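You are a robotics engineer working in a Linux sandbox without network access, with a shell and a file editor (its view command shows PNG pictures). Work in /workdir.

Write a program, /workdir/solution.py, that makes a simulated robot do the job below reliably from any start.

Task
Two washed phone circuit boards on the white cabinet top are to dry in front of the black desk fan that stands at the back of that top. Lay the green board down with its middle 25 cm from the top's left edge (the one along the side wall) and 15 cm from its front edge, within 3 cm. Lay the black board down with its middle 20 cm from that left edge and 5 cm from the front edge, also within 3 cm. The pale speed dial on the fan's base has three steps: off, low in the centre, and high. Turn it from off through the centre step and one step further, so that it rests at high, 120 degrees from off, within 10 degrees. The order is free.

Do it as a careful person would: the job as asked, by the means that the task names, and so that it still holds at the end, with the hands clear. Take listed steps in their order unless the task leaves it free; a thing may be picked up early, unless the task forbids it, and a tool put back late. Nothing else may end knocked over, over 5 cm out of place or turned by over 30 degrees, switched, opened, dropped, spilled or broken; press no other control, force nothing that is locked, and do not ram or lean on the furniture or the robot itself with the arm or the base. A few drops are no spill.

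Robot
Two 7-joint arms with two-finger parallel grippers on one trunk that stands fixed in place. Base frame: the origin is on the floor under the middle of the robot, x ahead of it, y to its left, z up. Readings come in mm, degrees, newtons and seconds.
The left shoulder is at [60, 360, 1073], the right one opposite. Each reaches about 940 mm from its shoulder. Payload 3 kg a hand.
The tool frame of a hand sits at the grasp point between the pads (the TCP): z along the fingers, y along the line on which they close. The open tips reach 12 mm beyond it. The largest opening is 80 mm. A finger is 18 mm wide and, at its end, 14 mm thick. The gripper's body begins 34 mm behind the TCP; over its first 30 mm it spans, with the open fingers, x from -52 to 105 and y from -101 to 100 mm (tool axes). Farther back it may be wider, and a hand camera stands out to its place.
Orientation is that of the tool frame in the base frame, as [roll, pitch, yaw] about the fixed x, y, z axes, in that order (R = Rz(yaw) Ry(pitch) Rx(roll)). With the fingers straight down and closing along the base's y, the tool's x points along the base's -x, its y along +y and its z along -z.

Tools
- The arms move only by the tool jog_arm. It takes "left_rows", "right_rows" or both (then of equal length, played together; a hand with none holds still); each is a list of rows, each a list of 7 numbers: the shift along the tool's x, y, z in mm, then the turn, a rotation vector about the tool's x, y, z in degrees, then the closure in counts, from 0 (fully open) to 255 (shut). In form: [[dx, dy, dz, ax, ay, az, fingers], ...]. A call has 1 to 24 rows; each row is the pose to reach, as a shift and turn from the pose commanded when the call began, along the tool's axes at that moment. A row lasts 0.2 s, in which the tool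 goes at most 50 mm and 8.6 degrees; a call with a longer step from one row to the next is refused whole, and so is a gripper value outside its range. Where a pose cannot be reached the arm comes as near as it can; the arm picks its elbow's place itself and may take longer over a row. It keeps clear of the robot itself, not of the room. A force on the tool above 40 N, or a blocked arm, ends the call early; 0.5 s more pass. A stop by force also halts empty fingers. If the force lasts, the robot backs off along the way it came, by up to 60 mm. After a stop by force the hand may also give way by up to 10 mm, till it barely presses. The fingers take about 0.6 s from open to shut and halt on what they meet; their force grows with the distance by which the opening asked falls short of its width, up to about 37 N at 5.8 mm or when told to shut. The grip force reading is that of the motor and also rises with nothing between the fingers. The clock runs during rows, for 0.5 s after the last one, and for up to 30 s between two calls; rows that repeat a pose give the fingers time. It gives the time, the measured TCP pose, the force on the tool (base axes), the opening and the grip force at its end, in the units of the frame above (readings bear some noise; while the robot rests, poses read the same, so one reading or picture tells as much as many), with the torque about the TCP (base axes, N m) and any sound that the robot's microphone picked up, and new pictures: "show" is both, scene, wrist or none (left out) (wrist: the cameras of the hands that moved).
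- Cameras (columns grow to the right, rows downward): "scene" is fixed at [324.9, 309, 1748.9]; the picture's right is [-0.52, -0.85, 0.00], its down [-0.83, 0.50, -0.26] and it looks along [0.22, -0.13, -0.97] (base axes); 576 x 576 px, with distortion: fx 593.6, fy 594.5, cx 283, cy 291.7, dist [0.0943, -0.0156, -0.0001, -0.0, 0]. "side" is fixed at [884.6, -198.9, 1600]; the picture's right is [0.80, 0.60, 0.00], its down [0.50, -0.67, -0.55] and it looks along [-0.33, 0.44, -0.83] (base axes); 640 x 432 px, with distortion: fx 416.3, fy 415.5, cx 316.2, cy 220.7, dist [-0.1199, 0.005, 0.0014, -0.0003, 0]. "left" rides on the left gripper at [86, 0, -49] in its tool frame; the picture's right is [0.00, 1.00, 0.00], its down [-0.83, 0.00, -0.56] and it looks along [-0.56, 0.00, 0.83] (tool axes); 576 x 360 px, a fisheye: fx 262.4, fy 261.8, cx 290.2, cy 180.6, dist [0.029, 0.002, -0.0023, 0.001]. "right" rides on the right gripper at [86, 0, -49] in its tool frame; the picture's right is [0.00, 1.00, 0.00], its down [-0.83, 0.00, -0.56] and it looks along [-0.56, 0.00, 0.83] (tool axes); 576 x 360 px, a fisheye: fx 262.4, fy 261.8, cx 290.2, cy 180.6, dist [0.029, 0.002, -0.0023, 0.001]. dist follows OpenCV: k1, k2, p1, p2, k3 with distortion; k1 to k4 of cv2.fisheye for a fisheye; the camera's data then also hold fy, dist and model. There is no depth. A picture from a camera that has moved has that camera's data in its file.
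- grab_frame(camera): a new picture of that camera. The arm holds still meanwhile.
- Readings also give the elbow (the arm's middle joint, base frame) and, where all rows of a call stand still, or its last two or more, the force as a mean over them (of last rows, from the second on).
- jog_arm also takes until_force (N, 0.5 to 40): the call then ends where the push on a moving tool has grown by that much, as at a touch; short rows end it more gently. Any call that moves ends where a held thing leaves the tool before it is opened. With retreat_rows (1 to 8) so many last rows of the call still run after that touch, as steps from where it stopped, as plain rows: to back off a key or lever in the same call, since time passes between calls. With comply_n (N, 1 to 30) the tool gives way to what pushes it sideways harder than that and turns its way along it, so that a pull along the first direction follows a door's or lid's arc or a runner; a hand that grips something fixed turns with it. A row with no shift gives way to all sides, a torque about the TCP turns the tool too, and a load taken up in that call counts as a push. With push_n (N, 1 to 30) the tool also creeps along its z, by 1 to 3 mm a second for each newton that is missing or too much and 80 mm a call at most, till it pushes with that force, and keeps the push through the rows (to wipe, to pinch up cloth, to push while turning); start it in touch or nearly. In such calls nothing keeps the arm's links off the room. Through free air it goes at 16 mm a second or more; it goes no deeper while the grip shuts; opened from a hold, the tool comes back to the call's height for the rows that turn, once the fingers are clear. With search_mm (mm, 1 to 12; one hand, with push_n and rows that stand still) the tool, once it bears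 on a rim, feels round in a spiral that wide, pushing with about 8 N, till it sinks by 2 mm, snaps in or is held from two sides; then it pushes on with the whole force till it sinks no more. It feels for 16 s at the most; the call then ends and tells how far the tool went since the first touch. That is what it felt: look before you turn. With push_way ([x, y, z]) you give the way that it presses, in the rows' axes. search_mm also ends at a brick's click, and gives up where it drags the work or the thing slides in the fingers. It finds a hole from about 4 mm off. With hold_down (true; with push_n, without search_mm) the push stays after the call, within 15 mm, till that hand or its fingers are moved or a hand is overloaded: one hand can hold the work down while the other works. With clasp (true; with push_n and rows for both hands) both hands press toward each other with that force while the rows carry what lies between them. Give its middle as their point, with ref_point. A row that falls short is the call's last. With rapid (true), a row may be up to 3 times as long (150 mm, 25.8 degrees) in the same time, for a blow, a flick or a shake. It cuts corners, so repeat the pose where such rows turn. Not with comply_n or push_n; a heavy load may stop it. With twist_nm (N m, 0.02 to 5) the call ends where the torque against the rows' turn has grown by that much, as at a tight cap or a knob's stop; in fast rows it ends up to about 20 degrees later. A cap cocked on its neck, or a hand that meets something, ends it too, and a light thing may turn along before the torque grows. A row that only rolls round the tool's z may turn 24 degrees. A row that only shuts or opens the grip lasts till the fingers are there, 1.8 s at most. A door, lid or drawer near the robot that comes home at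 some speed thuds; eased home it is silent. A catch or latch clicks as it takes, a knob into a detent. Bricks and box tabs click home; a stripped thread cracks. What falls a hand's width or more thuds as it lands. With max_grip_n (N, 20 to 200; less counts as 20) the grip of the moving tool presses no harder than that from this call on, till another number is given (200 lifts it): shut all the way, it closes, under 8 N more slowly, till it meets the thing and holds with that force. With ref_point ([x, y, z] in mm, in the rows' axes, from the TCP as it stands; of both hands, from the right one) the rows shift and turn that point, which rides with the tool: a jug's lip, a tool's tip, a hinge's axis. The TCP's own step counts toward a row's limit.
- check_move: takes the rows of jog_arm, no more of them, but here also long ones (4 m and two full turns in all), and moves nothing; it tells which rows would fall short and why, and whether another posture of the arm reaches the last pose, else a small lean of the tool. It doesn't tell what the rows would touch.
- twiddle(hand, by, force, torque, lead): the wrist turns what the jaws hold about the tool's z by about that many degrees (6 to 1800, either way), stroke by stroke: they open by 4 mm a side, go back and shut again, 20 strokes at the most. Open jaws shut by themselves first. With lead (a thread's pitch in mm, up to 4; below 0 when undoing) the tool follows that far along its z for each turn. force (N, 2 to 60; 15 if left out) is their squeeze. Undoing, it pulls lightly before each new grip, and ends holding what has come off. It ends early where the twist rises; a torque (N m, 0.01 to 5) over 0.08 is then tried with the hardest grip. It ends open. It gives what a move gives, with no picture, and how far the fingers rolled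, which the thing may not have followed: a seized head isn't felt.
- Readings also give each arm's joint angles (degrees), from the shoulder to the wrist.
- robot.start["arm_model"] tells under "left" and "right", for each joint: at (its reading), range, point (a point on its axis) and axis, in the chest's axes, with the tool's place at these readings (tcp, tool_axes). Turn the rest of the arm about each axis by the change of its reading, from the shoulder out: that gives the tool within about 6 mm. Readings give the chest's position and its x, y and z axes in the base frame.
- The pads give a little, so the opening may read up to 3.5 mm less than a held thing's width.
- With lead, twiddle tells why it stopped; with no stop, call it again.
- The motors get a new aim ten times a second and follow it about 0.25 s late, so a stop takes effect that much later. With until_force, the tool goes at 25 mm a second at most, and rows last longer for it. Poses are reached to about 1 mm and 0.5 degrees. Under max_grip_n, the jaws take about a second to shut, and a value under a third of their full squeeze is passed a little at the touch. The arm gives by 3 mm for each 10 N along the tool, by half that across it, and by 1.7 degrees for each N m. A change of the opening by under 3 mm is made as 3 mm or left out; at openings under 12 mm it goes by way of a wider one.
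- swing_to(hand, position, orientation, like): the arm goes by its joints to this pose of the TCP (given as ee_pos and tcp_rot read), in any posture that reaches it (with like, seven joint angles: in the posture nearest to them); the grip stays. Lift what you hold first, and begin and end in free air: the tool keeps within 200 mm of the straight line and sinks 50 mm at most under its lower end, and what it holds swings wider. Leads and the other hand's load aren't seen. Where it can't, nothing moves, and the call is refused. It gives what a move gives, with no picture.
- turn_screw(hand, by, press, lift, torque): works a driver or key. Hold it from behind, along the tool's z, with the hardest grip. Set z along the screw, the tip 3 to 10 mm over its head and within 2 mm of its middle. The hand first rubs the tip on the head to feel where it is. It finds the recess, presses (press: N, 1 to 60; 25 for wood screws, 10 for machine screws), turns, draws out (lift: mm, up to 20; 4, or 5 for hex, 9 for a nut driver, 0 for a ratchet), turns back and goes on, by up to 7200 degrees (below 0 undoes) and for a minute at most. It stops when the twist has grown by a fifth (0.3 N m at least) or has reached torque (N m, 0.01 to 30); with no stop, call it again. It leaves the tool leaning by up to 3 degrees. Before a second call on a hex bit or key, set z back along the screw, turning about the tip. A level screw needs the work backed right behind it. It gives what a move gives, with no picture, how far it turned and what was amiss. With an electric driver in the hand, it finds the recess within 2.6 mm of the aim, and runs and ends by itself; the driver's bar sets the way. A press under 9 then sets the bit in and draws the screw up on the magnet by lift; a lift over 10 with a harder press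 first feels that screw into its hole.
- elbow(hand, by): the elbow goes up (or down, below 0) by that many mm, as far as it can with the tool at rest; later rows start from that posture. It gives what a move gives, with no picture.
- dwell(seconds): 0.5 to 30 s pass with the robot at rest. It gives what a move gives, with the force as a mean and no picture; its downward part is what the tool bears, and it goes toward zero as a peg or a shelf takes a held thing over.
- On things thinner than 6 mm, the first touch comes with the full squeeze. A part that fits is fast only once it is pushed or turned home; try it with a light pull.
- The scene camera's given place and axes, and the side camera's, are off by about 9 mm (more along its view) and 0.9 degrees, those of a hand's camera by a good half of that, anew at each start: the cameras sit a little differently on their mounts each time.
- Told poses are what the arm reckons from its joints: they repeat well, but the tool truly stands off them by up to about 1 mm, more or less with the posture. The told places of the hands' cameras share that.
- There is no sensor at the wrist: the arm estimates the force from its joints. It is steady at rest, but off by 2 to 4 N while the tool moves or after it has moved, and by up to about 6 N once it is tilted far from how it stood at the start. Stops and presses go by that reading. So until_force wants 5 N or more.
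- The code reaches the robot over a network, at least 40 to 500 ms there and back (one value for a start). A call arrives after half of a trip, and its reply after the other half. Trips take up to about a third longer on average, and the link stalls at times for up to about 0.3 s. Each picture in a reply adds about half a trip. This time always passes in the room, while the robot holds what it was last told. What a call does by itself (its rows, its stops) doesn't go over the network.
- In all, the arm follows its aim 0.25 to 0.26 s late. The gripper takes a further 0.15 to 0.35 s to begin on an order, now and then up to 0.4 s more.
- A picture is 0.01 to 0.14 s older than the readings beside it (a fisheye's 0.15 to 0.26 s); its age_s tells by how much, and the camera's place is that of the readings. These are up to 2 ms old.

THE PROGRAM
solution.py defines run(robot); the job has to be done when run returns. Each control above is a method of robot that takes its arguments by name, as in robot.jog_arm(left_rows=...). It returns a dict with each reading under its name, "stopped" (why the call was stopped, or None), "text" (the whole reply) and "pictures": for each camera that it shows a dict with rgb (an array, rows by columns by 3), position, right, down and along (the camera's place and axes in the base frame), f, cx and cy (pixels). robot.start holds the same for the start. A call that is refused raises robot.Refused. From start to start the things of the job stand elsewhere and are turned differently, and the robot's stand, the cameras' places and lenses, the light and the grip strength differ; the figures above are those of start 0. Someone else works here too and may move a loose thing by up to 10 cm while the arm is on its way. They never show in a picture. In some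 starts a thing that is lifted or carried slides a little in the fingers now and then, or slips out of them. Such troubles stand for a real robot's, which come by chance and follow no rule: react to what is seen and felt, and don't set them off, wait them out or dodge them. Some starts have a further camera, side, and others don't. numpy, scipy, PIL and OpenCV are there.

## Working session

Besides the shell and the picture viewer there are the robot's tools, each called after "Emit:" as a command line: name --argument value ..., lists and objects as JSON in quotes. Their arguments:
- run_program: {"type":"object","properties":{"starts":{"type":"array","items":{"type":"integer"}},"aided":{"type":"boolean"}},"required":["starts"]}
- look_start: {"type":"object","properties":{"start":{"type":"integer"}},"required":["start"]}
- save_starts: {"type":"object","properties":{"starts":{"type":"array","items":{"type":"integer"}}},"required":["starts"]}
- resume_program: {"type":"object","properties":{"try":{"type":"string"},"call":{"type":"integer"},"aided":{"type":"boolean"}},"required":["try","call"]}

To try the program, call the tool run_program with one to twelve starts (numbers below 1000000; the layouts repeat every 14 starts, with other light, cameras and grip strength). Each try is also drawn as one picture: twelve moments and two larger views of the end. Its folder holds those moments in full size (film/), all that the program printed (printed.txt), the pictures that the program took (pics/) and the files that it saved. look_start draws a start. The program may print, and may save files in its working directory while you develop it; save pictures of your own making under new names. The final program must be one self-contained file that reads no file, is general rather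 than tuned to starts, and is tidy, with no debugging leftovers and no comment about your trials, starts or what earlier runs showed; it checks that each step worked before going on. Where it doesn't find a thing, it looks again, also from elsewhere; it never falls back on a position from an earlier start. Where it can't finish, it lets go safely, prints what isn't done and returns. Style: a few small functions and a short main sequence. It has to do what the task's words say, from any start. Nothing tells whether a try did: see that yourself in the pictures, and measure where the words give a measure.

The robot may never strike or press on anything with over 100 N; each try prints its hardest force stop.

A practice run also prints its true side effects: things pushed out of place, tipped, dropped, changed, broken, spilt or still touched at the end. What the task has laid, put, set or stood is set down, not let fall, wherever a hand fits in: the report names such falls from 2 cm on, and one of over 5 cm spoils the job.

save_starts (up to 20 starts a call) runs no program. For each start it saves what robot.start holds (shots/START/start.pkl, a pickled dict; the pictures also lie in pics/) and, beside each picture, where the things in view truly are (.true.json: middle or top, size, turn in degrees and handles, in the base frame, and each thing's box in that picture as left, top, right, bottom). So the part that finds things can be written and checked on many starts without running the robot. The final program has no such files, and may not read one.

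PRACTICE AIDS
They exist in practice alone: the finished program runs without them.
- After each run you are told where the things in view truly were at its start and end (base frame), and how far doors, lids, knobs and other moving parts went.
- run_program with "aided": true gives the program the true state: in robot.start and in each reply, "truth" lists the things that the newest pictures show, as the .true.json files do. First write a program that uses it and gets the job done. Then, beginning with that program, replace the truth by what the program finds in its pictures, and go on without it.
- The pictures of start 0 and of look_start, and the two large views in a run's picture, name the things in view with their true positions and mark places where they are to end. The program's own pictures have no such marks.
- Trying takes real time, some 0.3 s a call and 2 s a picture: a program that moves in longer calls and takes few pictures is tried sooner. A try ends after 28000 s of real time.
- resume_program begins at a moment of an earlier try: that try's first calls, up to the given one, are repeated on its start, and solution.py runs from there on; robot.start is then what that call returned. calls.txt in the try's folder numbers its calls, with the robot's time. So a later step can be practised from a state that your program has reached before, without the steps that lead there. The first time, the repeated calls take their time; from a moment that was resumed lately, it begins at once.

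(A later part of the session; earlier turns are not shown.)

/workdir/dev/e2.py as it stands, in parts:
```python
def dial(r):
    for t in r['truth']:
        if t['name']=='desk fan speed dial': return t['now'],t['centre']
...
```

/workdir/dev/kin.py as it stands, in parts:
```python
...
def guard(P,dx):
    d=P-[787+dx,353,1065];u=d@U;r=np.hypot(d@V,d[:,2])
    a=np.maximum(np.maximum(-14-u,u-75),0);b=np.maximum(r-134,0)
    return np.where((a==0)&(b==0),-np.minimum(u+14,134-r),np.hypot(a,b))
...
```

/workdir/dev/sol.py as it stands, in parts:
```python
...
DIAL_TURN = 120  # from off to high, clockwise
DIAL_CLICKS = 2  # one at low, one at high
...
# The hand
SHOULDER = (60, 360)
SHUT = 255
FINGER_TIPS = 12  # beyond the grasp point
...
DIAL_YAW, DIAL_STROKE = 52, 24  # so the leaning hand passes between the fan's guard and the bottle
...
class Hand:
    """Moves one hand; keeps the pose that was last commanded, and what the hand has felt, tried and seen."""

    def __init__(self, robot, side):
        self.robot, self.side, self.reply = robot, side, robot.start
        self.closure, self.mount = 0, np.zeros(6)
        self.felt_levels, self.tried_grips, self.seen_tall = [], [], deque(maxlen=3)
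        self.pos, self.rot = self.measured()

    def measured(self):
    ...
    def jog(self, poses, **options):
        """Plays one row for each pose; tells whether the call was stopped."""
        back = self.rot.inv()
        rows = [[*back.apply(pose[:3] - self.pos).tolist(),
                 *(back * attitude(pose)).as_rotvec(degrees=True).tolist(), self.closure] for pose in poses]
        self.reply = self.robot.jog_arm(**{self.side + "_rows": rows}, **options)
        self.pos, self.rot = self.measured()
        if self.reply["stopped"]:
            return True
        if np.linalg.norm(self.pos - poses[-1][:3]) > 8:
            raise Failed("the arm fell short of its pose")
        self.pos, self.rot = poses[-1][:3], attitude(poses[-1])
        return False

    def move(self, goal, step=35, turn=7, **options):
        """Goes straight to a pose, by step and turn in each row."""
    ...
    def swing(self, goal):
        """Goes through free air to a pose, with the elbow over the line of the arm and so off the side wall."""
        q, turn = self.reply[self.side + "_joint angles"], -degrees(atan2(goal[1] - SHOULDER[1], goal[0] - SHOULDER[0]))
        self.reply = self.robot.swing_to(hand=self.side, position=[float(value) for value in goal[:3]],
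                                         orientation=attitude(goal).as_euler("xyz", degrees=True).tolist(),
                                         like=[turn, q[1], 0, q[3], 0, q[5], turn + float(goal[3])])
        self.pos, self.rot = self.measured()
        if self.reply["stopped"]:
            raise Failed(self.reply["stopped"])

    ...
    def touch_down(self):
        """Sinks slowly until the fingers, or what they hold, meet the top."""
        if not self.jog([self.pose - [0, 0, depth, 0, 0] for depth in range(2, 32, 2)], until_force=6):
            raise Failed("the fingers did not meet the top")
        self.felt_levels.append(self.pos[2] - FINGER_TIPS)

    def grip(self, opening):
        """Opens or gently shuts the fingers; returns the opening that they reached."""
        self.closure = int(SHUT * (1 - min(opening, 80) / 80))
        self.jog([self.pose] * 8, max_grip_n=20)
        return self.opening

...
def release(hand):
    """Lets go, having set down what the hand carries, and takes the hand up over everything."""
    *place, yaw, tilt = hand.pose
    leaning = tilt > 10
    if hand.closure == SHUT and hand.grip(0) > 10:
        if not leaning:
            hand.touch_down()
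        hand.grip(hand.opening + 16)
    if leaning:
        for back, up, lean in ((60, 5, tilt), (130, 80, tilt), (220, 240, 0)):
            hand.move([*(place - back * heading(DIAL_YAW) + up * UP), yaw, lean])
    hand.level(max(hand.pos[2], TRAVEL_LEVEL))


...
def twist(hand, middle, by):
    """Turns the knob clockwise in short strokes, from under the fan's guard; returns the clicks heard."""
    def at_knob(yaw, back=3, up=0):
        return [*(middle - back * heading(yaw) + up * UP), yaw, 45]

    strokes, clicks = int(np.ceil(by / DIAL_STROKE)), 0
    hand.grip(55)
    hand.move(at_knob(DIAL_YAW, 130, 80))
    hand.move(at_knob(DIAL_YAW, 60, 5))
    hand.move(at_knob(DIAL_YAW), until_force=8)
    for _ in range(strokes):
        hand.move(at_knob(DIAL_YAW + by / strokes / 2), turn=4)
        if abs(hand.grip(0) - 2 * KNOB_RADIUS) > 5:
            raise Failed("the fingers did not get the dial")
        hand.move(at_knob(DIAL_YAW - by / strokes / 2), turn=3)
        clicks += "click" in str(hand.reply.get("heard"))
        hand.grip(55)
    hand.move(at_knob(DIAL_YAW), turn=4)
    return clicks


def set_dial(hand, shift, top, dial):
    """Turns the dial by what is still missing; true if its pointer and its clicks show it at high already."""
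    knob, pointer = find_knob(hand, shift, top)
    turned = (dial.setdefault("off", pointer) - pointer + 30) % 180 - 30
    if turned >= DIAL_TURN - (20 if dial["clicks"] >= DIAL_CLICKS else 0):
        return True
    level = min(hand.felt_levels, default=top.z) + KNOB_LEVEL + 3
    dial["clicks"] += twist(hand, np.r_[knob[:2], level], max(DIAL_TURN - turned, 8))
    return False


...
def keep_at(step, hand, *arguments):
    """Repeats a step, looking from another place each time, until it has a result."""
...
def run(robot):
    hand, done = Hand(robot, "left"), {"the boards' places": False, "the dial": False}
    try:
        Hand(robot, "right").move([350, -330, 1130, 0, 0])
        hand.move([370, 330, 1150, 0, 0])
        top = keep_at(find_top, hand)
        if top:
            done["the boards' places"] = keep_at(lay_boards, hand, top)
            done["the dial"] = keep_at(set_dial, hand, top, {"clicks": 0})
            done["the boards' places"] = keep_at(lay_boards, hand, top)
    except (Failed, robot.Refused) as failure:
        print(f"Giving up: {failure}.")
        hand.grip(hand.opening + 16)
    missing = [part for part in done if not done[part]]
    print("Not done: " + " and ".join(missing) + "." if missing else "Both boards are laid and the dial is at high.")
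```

Emit:
run_program --starts '[9,10,0,17]' --aided true

```text
start 9: the program ran to its end; ended at 319 s after 155 calls; force stops 0; side effects: none; picture: runs/016_start9/film.png
truly, at the start (base frame, mm): water-damaged green board middle [607.0, 75.0, 802.0], turned 114.0 degrees; spares cabinet top top [600.0, 190.0, 800.0], turned -90.0 degrees; water-damaged black board middle [502.0, 113.0, 802.0], turned -145.0 degrees; desk fan speed dial middle [787.0, 353.0, 847.0], turned to 0.0 degrees (shut 0.0, open 120.0); bath lid middle [758.0, 0.0, 915.0], turned to -0.0 degrees (shut 0.0, open 105.0); spray bottle trigger middle [567.0, 484.0, 1025.0], turned to -0.0 degrees (shut 0.0, open 20.0); flux remover spray middle [580.0, 450.0, 935.0], turned -70.0 degrees; bath start key middle [679.0, -26.0, 850.0], slid to -0.0 (shut 0.0, open 2.0); ultrasonic bath middle [752.0, 0.0, 855.0], turned -90.0 degrees; grey tool pot middle [650.0, -110.0, 840.0], turned -90.0 degrees; clear beaker middle [545.0, -95.0, 853.0], turned -90.0 degrees; antistatic brush middle [468.0, -1.0, 804.0], turned -86.0 degrees; yellow microfibre cloth middle [774.0, 182.0, 801.0], its own corners [[701.0, 252.0, 804.0], [705.0, 115.0, 801.0], [842.0, 115.0, 804.0], [839.0, 252.0, 801.0]], 100% lying open; ultrasonic bath plug middle [1013.0, -70.0, 950.0], turned -90.0 degrees; spare charging board middle [890.0, -314.0, 1010.0], turned -91.0 degrees; dial middle [900.0, 165.0, 848.0], turned to 0.0 degrees (shut 0.0, open 355.0)
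truly, at the end (base frame, mm): water-damaged green board middle [597.0, 281.0, 802.0], turned 135.0 degrees; spares cabinet top top [600.0, 190.0, 800.0], turned -90.0 degrees; water-damaged black board middle [495.0, 331.0, 802.0], turned -145.0 degrees; desk fan speed dial middle [787.0, 353.0, 847.0], turned to 120.0 degrees (shut 0.0, open 120.0); spray bottle trigger middle [567.0, 484.0, 1025.0], turned to -0.0 degrees (shut 0.0, open 20.0); desk fan vanes middle [815.0, 360.0, 1065.0], turned to 260471.3 degrees (shut 0.0, open 180.0); bath lid middle [758.0, 0.0, 915.0], turned to -0.0 degrees (shut 0.0, open 105.0); warmer switch middle [537.0, -436.0, 783.0], slid to -0.0 (shut 0.0, open 16.0); bath start key middle [679.0, -26.0, 850.0], slid to -0.0 (shut 0.0, open 2.0); clear beaker middle [545.0, -95.0, 853.0], turned -90.0 degrees; antistatic brush middle [468.0, -1.0, 804.0], turned -86.0 degrees; screen warmer middle [620.0, -370.0, 785.0], turned -90.0 degrees; flux remover spray middle [580.0, 450.0, 935.0], turned -70.0 degrees; blue opening pick middle [538.0, -215.0, 750.0], turned -81.0 degrees
truly, parts that move: desk fan speed dial turns from 0 (shut) to 120 (open) degrees: 0 at the start, 0 to 120 on the way, 120 at the end; bath lid turns from 0 (shut) to 105 (open) degrees: -0 at the start, -0 to -0 on the way, -0 at the end; spray bottle trigger turns from 0 (shut) to 20 (open) degrees: -0 at the start, -0 to -0 on the way, -0 at the end; bath start key slides from 0 (shut) to 2 (open) mm: -0 at the start, -0 to -0 on the way, -0 at the end; dial turns from 0 (shut) to 355 (open) degrees: 0 at the start, 0 to 0 on the way, 0 at the end; desk fan vanes turns from 0 (shut) to 180 (open) degrees: 0 at the start, 0 to 260471 on the way,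 260471 at the end; warmer switch slides from 0 (shut) to 16 (open) mm: -0 at the start, -0 to -0 on the way, -0 at the end; batteries drawer slides from 0 (shut) to 340 (open) mm: 0 at the start, 0 to 0 on the way, 0 at the end

start 10: the program ran to its end; ended at 282 s after 140 calls; force stops 0; side effects: none; picture: runs/016_start10/film.png
truly, at the start (base frame, mm): water-damaged green board middle [653.0, 126.0, 802.0], turned 56.0 degrees; spares cabinet top top [600.0, 190.0, 800.0], turned -90.0 degrees; water-damaged black board middle [555.0, 129.0, 802.0], turned 55.0 degrees; desk fan speed dial middle [787.0, 353.0, 847.0], turned to 0.0 degrees (shut 0.0, open 120.0); bath start key middle [679.0, -26.0, 850.0], slid to -0.0 (shut 0.0, open 2.0); bath lid middle [758.0, 0.0, 915.0], turned to -0.0 degrees (shut 0.0, open 105.0); grey tool pot middle [650.0, -110.0, 840.0], turned -90.0 degrees; spray bottle trigger middle [567.0, 484.0, 1025.0], turned to -0.0 degrees (shut 0.0, open 20.0); clear beaker middle [545.0, -95.0, 853.0], turned -90.0 degrees; ultrasonic bath middle [752.0, 0.0, 855.0], turned -90.0 degrees; flux remover spray middle [580.0, 450.0, 935.0], turned -70.0 degrees; antistatic brush middle [468.0, -1.0, 804.0], turned -86.0 degrees; blue opening pick middle [619.0, -214.0, 750.0], turned -95.0 degrees; blue opening pick middle [579.0, -214.0, 750.0], turned -100.0 degrees; blue opening pick middle [538.0, -215.0, 750.0], turned -81.0 degrees; batteries drawer middle [614.0, 8.0, 677.0], slid to 0.0 (shut 0.0, open 340.0)
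truly, at the end (base frame, mm): water-damaged green board middle [598.0, 282.0, 802.0], turned 45.0 degrees; spares cabinet top top [600.0, 190.0, 800.0], turned -90.0 degrees; water-damaged black board middle [498.0, 331.0, 802.0], turned 105.0 degrees; desk fan speed dial middle [787.0, 353.0, 847.0], turned to 120.0 degrees (shut 0.0, open 120.0); desk fan vanes middle [815.0, 360.0, 1065.0], turned to 244972.5 degrees (shut 0.0, open 180.0); spray bottle trigger middle [567.0, 484.0, 1025.0], turned to -0.0 degrees (shut 0.0, open 20.0); bath lid middle [758.0, 0.0, 915.0], turned to -0.0 degrees (shut 0.0, open 105.0); warmer switch middle [537.0, -436.0, 783.0], slid to -0.0 (shut 0.0, open 16.0); bath start key middle [679.0, -26.0, 850.0], slid to -0.0 (shut 0.0, open 2.0); clear beaker middle [545.0, -95.0, 853.0], turned -90.0 degrees; antistatic brush middle [468.0, -1.0, 804.0], turned -86.0 degrees; screen warmer middle [620.0, -370.0, 785.0], turned -90.0 degrees; flux remover spray middle [580.0, 450.0, 935.0], turned -70.0 degrees; blue opening pick middle [538.0, -215.0, 750.0], turned -81.0 degrees; ultrasonic bath middle [752.0, 0.0, 855.0], turned -90.0 degrees
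truly, parts that move: desk fan speed dial turns from 0 (shut) to 120 (open) degrees: 0 at the start, 0 to 120 on the way, 120 at the end; bath start key slides from 0 (shut) to 2 (open) mm: -0 at the start, -0 to -0 on the way, -0 at the end; bath lid turns from 0 (shut) to 105 (open) degrees: -0 at the start, -0 to -0 on the way, -0 at the end; spray bottle trigger turns from 0 (shut) to 20 (open) degrees: -0 at the start, -0 to -0 on the way, -0 at the end; batteries drawer slides from 0 (shut) to 340 (open) mm: 0 at the start, 0 to 0 on the way, 0 at the end; desk fan vanes turns from 0 (shut) to 180 (open) degrees: 0 at the start, 0 to 244972 on the way, 244972 at the end; warmer switch slides from 0 (shut) to 16 (open) mm: -0 at the start, -0 to -0 on the way, -0 at the end; dial turns from 0 (shut) to 355 (open) degrees: 0 at the start, 0 to 0 on the way, 0 at the end

start 0: the program ran to its end; ended at 283 s after 140 calls; force stops 0; side effects: none; picture: runs/016_start0/film.png
truly, at the start (base frame, mm): water-damaged green board middle [660.0, 153.0, 802.0], turned 32.0 degrees; spares cabinet top top [600.0, 190.0, 800.0], turned -90.0 degrees; water-damaged black board middle [496.0, 121.0, 802.0], turned 29.0 degrees; desk fan speed dial middle [787.0, 353.0, 847.0], turned to 0.0 degrees (shut 0.0, open 120.0); spray bottle trigger middle [567.0, 484.0, 1025.0], turned to -0.0 degrees (shut 0.0, open 20.0); clear beaker middle [545.0, -95.0, 853.0], turned -90.0 degrees; antistatic brush middle [468.0, -1.0, 804.0], turned -86.0 degrees; flux remover spray middle [580.0, 450.0, 935.0], turned -70.0 degrees; grey tool pot middle [650.0, -110.0, 840.0], turned -90.0 degrees; bath start key middle [679.0, -26.0, 850.0], slid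 to -0.0 (shut 0.0, open 2.0); blue opening pick middle [538.0, -215.0, 750.0], turned -81.0 degrees; bath lid middle [758.0, 0.0, 915.0], turned to -0.0 degrees (shut 0.0, open 105.0); blue opening pick middle [579.0, -214.0, 750.0], turned -100.0 degrees; ultrasonic bath middle [752.0, 0.0, 855.0], turned -90.0 degrees; blue opening pick middle [619.0, -214.0, 750.0], turned -95.0 degrees; desk fan vanes middle [815.0, 360.0, 1065.0], turned to 0.0 degrees (shut 0.0, open 180.0)
truly, at the end (base frame, mm): water-damaged green board middle [598.0, 279.0, 802.0], turned 45.0 degrees; spares cabinet top top [600.0, 190.0, 800.0], turned -90.0 degrees; water-damaged black board middle [500.0, 330.0, 802.0], turned 35.0 degrees; desk fan speed dial middle [787.0, 353.0, 847.0], turned to 120.0 degrees (shut 0.0, open 120.0); desk fan vanes middle [815.0, 360.0, 1065.0], turned to 255508.7 degrees (shut 0.0, open 180.0); spray bottle trigger middle [567.0, 484.0, 1025.0], turned to -0.0 degrees (shut 0.0, open 20.0); bath lid middle [758.0, 0.0, 915.0], turned to -0.0 degrees (shut 0.0, open 105.0); warmer switch middle [537.0, -436.0, 783.0], slid to -0.0 (shut 0.0, open 16.0); bath start key middle [679.0, -26.0, 850.0], slid to -0.0 (shut 0.0, open 2.0); clear beaker middle [545.0, -95.0, 853.0], turned -90.0 degrees; antistatic brush middle [468.0, -1.0, 804.0], turned -86.0 degrees; screen warmer middle [620.0, -370.0, 785.0], turned -90.0 degrees; blue opening pick middle [538.0, -215.0, 750.0], turned -81.0 degrees; flux remover spray middle [580.0, 450.0, 935.0], turned -70.0 degrees; ultrasonic bath middle [752.0, 0.0, 855.0], turned -90.0 degrees
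truly, parts that move: desk fan speed dial turns from 0 (shut) to 120 (open) degrees: 0 at the start, 0 to 120 on the way, 120 at the end; spray bottle trigger turns from 0 (shut) to 20 (open) degrees: -0 at the start, -0 to -0 on the way, -0 at the end; bath start key slides from 0 (shut) to 2 (open) mm: -0 at the start, -0 to -0 on the way, -0 at the end; bath lid turns from 0 (shut) to 105 (open) degrees: -0 at the start, -0 to -0 on the way, -0 at the end; desk fan vanes turns from 0 (shut) to 180 (open) degrees: 0 at the start, 0 to 255509 on the way, 255509 at the end; warmer switch slides from 0 (shut) to 16 (open) mm: -0 at the start, -0 to -0 on the way, -0 at the end; batteries drawer slides from 0 (shut) to 340 (open) mm: 0 at the start, 0 to 0 on the way, 0 at the end; dial turns from 0 (shut) to 355 (open) degrees: 0 at the start, 0 to 0 on the way, 0 at the end

start 17: the program ran to its end; ended at 304 s after 140 calls; force stops 0; side effects: none; picture: runs/016_start17/film.png
truly, at the start (base frame, mm): water-damaged green board middle [763.0, 139.0, 802.0], turned -115.0 degrees; spares cabinet top top [700.0, 190.0, 800.0], turned -90.0 degrees; water-damaged black board middle [661.0, 167.0, 802.0], turned 140.0 degrees; desk fan speed dial middle [887.0, 353.0, 847.0], turned to 0.0 degrees (shut 0.0, open 120.0); clear beaker middle [645.0, -95.0, 853.0], turned -90.0 degrees; bath start key middle [779.0, -26.0, 850.0], slid to -0.0 (shut 0.0, open 2.0); antistatic brush middle [568.0, -1.0, 804.0], turned -86.0 degrees; bath lid middle [858.0, 0.0, 915.0], turned to -0.0 degrees (shut 0.0, open 105.0); grey tool pot middle [750.0, -110.0, 840.0], turned -90.0 degrees; ultrasonic bath middle [852.0, 0.0, 855.0], turned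 -90.0 degrees; flux remover spray middle [680.0, 450.0, 935.0], turned -70.0 degrees; batteries drawer middle [714.0, 8.0, 677.0], slid to 0.0 (shut 0.0, open 340.0); blue opening pick middle [638.0, -215.0, 750.0], turned -81.0 degrees; blue opening pick middle [679.0, -214.0, 750.0], turned -100.0 degrees; blue opening pick middle [719.0, -214.0, 750.0], turned -95.0 degrees; yellow microfibre cloth middle [874.0, 182.0, 801.0], its own corners [[801.0, 252.0, 804.0], [805.0, 115.0, 801.0], [942.0, 115.0, 804.0], [939.0, 252.0, 801.0]], 100% lying open
truly, at the end (base frame, mm): water-damaged green board middle [691.0, 282.0, 802.0], turned -115.0 degrees; spares cabinet top top [700.0, 190.0, 800.0], turned -90.0 degrees; water-damaged black board middle [595.0, 334.0, 802.0], turned -165.0 degrees; desk fan speed dial middle [887.0, 353.0, 847.0], turned to 120.0 degrees (shut 0.0, open 120.0); spray bottle trigger middle [667.0, 484.0, 1025.0], turned to -0.0 degrees (shut 0.0, open 20.0); desk fan vanes middle [915.0, 360.0, 1065.0], turned to 267696.7 degrees (shut 0.0, open 180.0); bath lid middle [858.0, 0.0, 915.0], turned to -0.0 degrees (shut 0.0, open 105.0); bath start key middle [779.0, -26.0, 850.0], slid to -0.0 (shut 0.0, open 2.0); clear beaker middle [645.0, -95.0, 853.0], turned -90.0 degrees; antistatic brush middle [568.0, -1.0, 804.0], turned -86.0 degrees; flux remover spray middle [680.0, 450.0, 935.0], turned -70.0 degrees
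truly, parts that move: desk fan speed dial turns from 0 (shut) to 120 (open) degrees: 0 at the start, 0 to 120 on the way, 120 at the end; bath start key slides from 0 (shut) to 2 (open) mm: -0 at the start, -0 to -0 on the way, -0 at the end; bath lid turns from 0 (shut) to 105 (open) degrees: -0 at the start, -0 to -0 on the way, -0 at the end; batteries drawer slides from 0 (shut) to 340 (open) mm: 0 at the start, 0 to 0 on the way, 0 at the end; spray bottle trigger turns from 0 (shut) to 20 (open) degrees: -0 at the start, -0 to -0 on the way, -0 at the end; desk fan vanes turns from 0 (shut) to 180 (open) degrees: 0 at the start, 0 to 267697 on the way, 267697 at the end; dial turns from 0 (shut) to 355 (open) degrees: 0 at the start, 0 to 0 on the way, 0 at the end; screens drawer slides from 0 (shut) to 340 (open) mm: 0 at the start, 0 to 0 on the way, 0 at the end
```

```bash
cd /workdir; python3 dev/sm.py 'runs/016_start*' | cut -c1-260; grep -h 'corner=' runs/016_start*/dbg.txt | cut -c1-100
```

```text
016_start0 ely<=383 q7<=115 z802.3 
    grip(497,121 y30 w44 room88) to y35 room45 T812 T812 
    grip(660,152 y-58 w60 room48) to y-45 room43 T814 T814 K(788.0,352.5,24) K(787.5,353.0,18) click click K(787.5,351.5,72) K(788.5,352.0,72) Fdial7
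016_start9 ely<=390 q7<=114 z801.8 
    grip(502,111 y35 w44 room78) to y35 room43 T812 T812 
    grip(607,74 y-66 w38 room20) to y-45 room40 < the green board is no longer where it was.> 
    grip(623,133 y-67 w38 room46) to y-45 room40 T813 T812 K(788.8,353.2,24) K(787.8,353.7,18) click click K(787.8,353.2,69) K(787.8,353.2,69) Fdial7
016_start10 ely<=383 q7<=114 z801.6 
    grip(554,129 y-35 w65 room88) to y15 room40 T812 T812 
    grip(653,125 y-34 w60 room21) to y-45 room41 T812 T812 K(788.9,353.6,21) K(788.9,353.6,15) click click K(788.9,353.1,72) K(788.9,353.6,72) Fdial8
016_start17 ely<=383 q7<=95 z799.4 
    grip(660,166 y-40 w44 room105) to y15 room41 T813 T813 
    grip(769,151 y65 w38 room18) to y65 room42 T814 T814 K(889.7,355.1,21) K(889.7,355.1,18) click click K(889.2,354.1,72) K(889.7,354.1,72) Fdial7
  [find_corner 0.6s] Top(corner=array([435.7, 534.7, 798. ]), deg=np.float64(1.0))
  [find_corner 0.6s] Top(corner=array([448. , 529.5, 799.3]), deg=np.float64(0.0))
  [find_corner 0.6s] Top(corner=array([440.6, 532.3, 798. ]), deg=np.float64(0.0))
  [find_corner 0.6s] Top(corner=array([447.9, 531.6, 798.6]), deg=np.float64(0.0))
  [find_corner 0.5s] Top(corner=array([549.6, 530. , 798. ]), deg=np.float64(-0.5))
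  [find_corner 0.7s] Top(corner=array([545.7, 535.1, 796.4]), deg=np.float64(-0.5))
  [find_corner 0.7s] Top(corner=array([446.5, 532.4, 798. ]), deg=np.float64(0.0))
  [find_corner 0.7s] Top(corner=array([446.3, 531.7, 798.8]), deg=np.float64(0.0))
```

```bash
cd /workdir && python3 - <<'E'
p='dev/sol.py'; s=open(p).read()
def rep(a,b,n=1):
    global s
    assert s.count(a)==n,(a,s.count(a)); s=s.replace(a,b)
rep("SHOULDER = (60, 360)\n","SHOULDER = (60, 360)  # the left one\n")
rep("self.closure, self.mount = 0, np.zeros(6)\n","self.closure, self.clicks, self.mount = 0, 0, np.zeros(6)\n")
rep("what the hand has felt, tried and seen.","what was heard, felt, tried and seen.")
rep("""rows}, **options)
""","""rows}, **options)
        self.clicks += "click" in str(self.reply.get("heard"))
""")
rep("""    if hand.closure == SHUT and hand.grip(0) > 10:
        if not leaning:
            hand.touch_down()
""","""    if hand.closure == SHUT:
        if not leaning and hand.grip(0) > 10:
            hand.touch_down()
""")
rep("from under the fan's guard; returns the clicks heard.","with the hand leaning in under the fan's guard.")
rep("    strokes, clicks = int(np.ceil(by / DIAL_STROKE)), 0\n","    strokes = int(np.ceil(by / DIAL_STROKE))\n")
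rep("""        clicks += "click" in str(hand.reply.get("heard"))
        hand.grip(55)
    hand.move(at_knob(DIAL_YAW), turn=4)
    return clicks
""","""        hand.grip(55)
    hand.move(at_knob(DIAL_YAW), turn=4)
""")
rep("def set_dial(hand, shift, top, dial):","def set_dial(hand, shift, top, pointers):")
rep("""    turned = (dial.setdefault("off", pointer) - pointer + 30) % 180 - 30
    if turned >= DIAL_TURN - (20 if dial["clicks"] >= DIAL_CLICKS else 0):
""","""    pointers.append(pointer)
    turned = (pointers[0] - pointer + 30) % 180 - 30
    if turned >= DIAL_TURN - (20 if hand.clicks >= DIAL_CLICKS else 0):
""")
rep("""    dial["clicks"] += twist(""","""    twist(""")
rep("""top, {"clicks": 0})""","""top, [])""")
rep("""        q, turn = self.reply[self.side + "_joint angles"], -degrees(atan2(goal[1] - SHOULDER[1], goal[0] - SHOULDER[0]))
""","""        q = self.reply[self.side + "_joint angles"]
        turn = -degrees(atan2(goal[1] - SHOULDER[1], goal[0] - SHOULDER[0]))
""")
rep("""            done["the boards' places"] = keep_at(lay_boards, hand, top)
            done["the dial"] = keep_at(set_dial, hand, top, [])
            done["the boards' places"] = keep_at(lay_boards, hand, top)
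""","""            done["the boards' places"] = keep_at(lay_boards, hand, top)
            done["the dial"] = keep_at(set_dial, hand, top, [])
            done["the boards' places"] = keep_at(lay_boards, hand, top)  # they may have been moved since
""")
open(p,'w').write(s)
E
cp dev/sol.py solution.py; python3 -m pyflakes solution.py 2>&1 | head; python3 -c "import solution"; awk 'length>120{print FNR": "length}' solution.py; wc -l solution.py; sed -n '/^def release/,/^def lay_boards/p;/^def set_dial/,$p' solution.py
```

```text
python3.13: No module named pyflakes
638 solution.py
def release(hand):
    """Lets go, having set down what the hand carries, and takes the hand up over everything."""
    *place, yaw, tilt = hand.pose
    leaning = tilt > 10
    if hand.closure == SHUT:
        if not leaning and hand.grip(0) > 10:
            hand.touch_down()
        hand.grip(hand.opening + 16)
    if leaning:
        for back, up, lean in ((60, 5, tilt), (130, 80, tilt), (220, 240, 0)):
            hand.move([*(place - back * heading(DIAL_YAW) + up * UP), yaw, lean])
    hand.level(max(hand.pos[2], TRAVEL_LEVEL))


def lay_boards(hand, shift, top):
def set_dial(hand, shift, top, pointers):
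    """Turns the dial by what is still missing; true if its pointer and its clicks show it at high already."""
    knob, pointer = find_knob(hand, shift, top)
    pointers.append(pointer)
    turned = (pointers[0] - pointer + 30) % 180 - 30
    if turned >= DIAL_TURN - (20 if hand.clicks >= DIAL_CLICKS else 0):
        return True
    level = min(hand.felt_levels, default=top.z) + KNOB_LEVEL + 3
    twist(hand, np.r_[knob[:2], level], max(DIAL_TURN - turned, 8))
    return False


# The sequence

def keep_at(step, hand, *arguments):
    """Repeats a step, looking from another place each time, until it has a result."""
    for shift in LOOK_SHIFTS:
        try:
            result = step(hand, shift, *arguments)
        except (Failed, hand.robot.Refused) as failure:
            print(f"Looking again: {failure}.")
            result = None
        release(hand)
        if result:
            return result
    return None


def run(robot):
    hand, done = Hand(robot, "left"), {"the boards' places": False, "the dial": False}
    try:
        Hand(robot, "right").move([350, -330, 1130, 0, 0])
        hand.move([370, 330, 1150, 0, 0])
        top = keep_at(find_top, hand)
        if top:
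            done["the boards' places"] = keep_at(lay_boards, hand, top)
            done["the dial"] = keep_at(set_dial, hand, top, [])
            done["the boards' places"] = keep_at(lay_boards, hand, top)  # they may have been moved since
    except (Failed, robot.Refused) as failure:
        print(f"Giving up: {failure}.")
        hand.grip(hand.opening + 16)
    missing = [part for part in done if not done[part]]
    print("Not done: " + " and ".join(missing) + "." if missing else "Both boards are laid and the dial is at high.")
```

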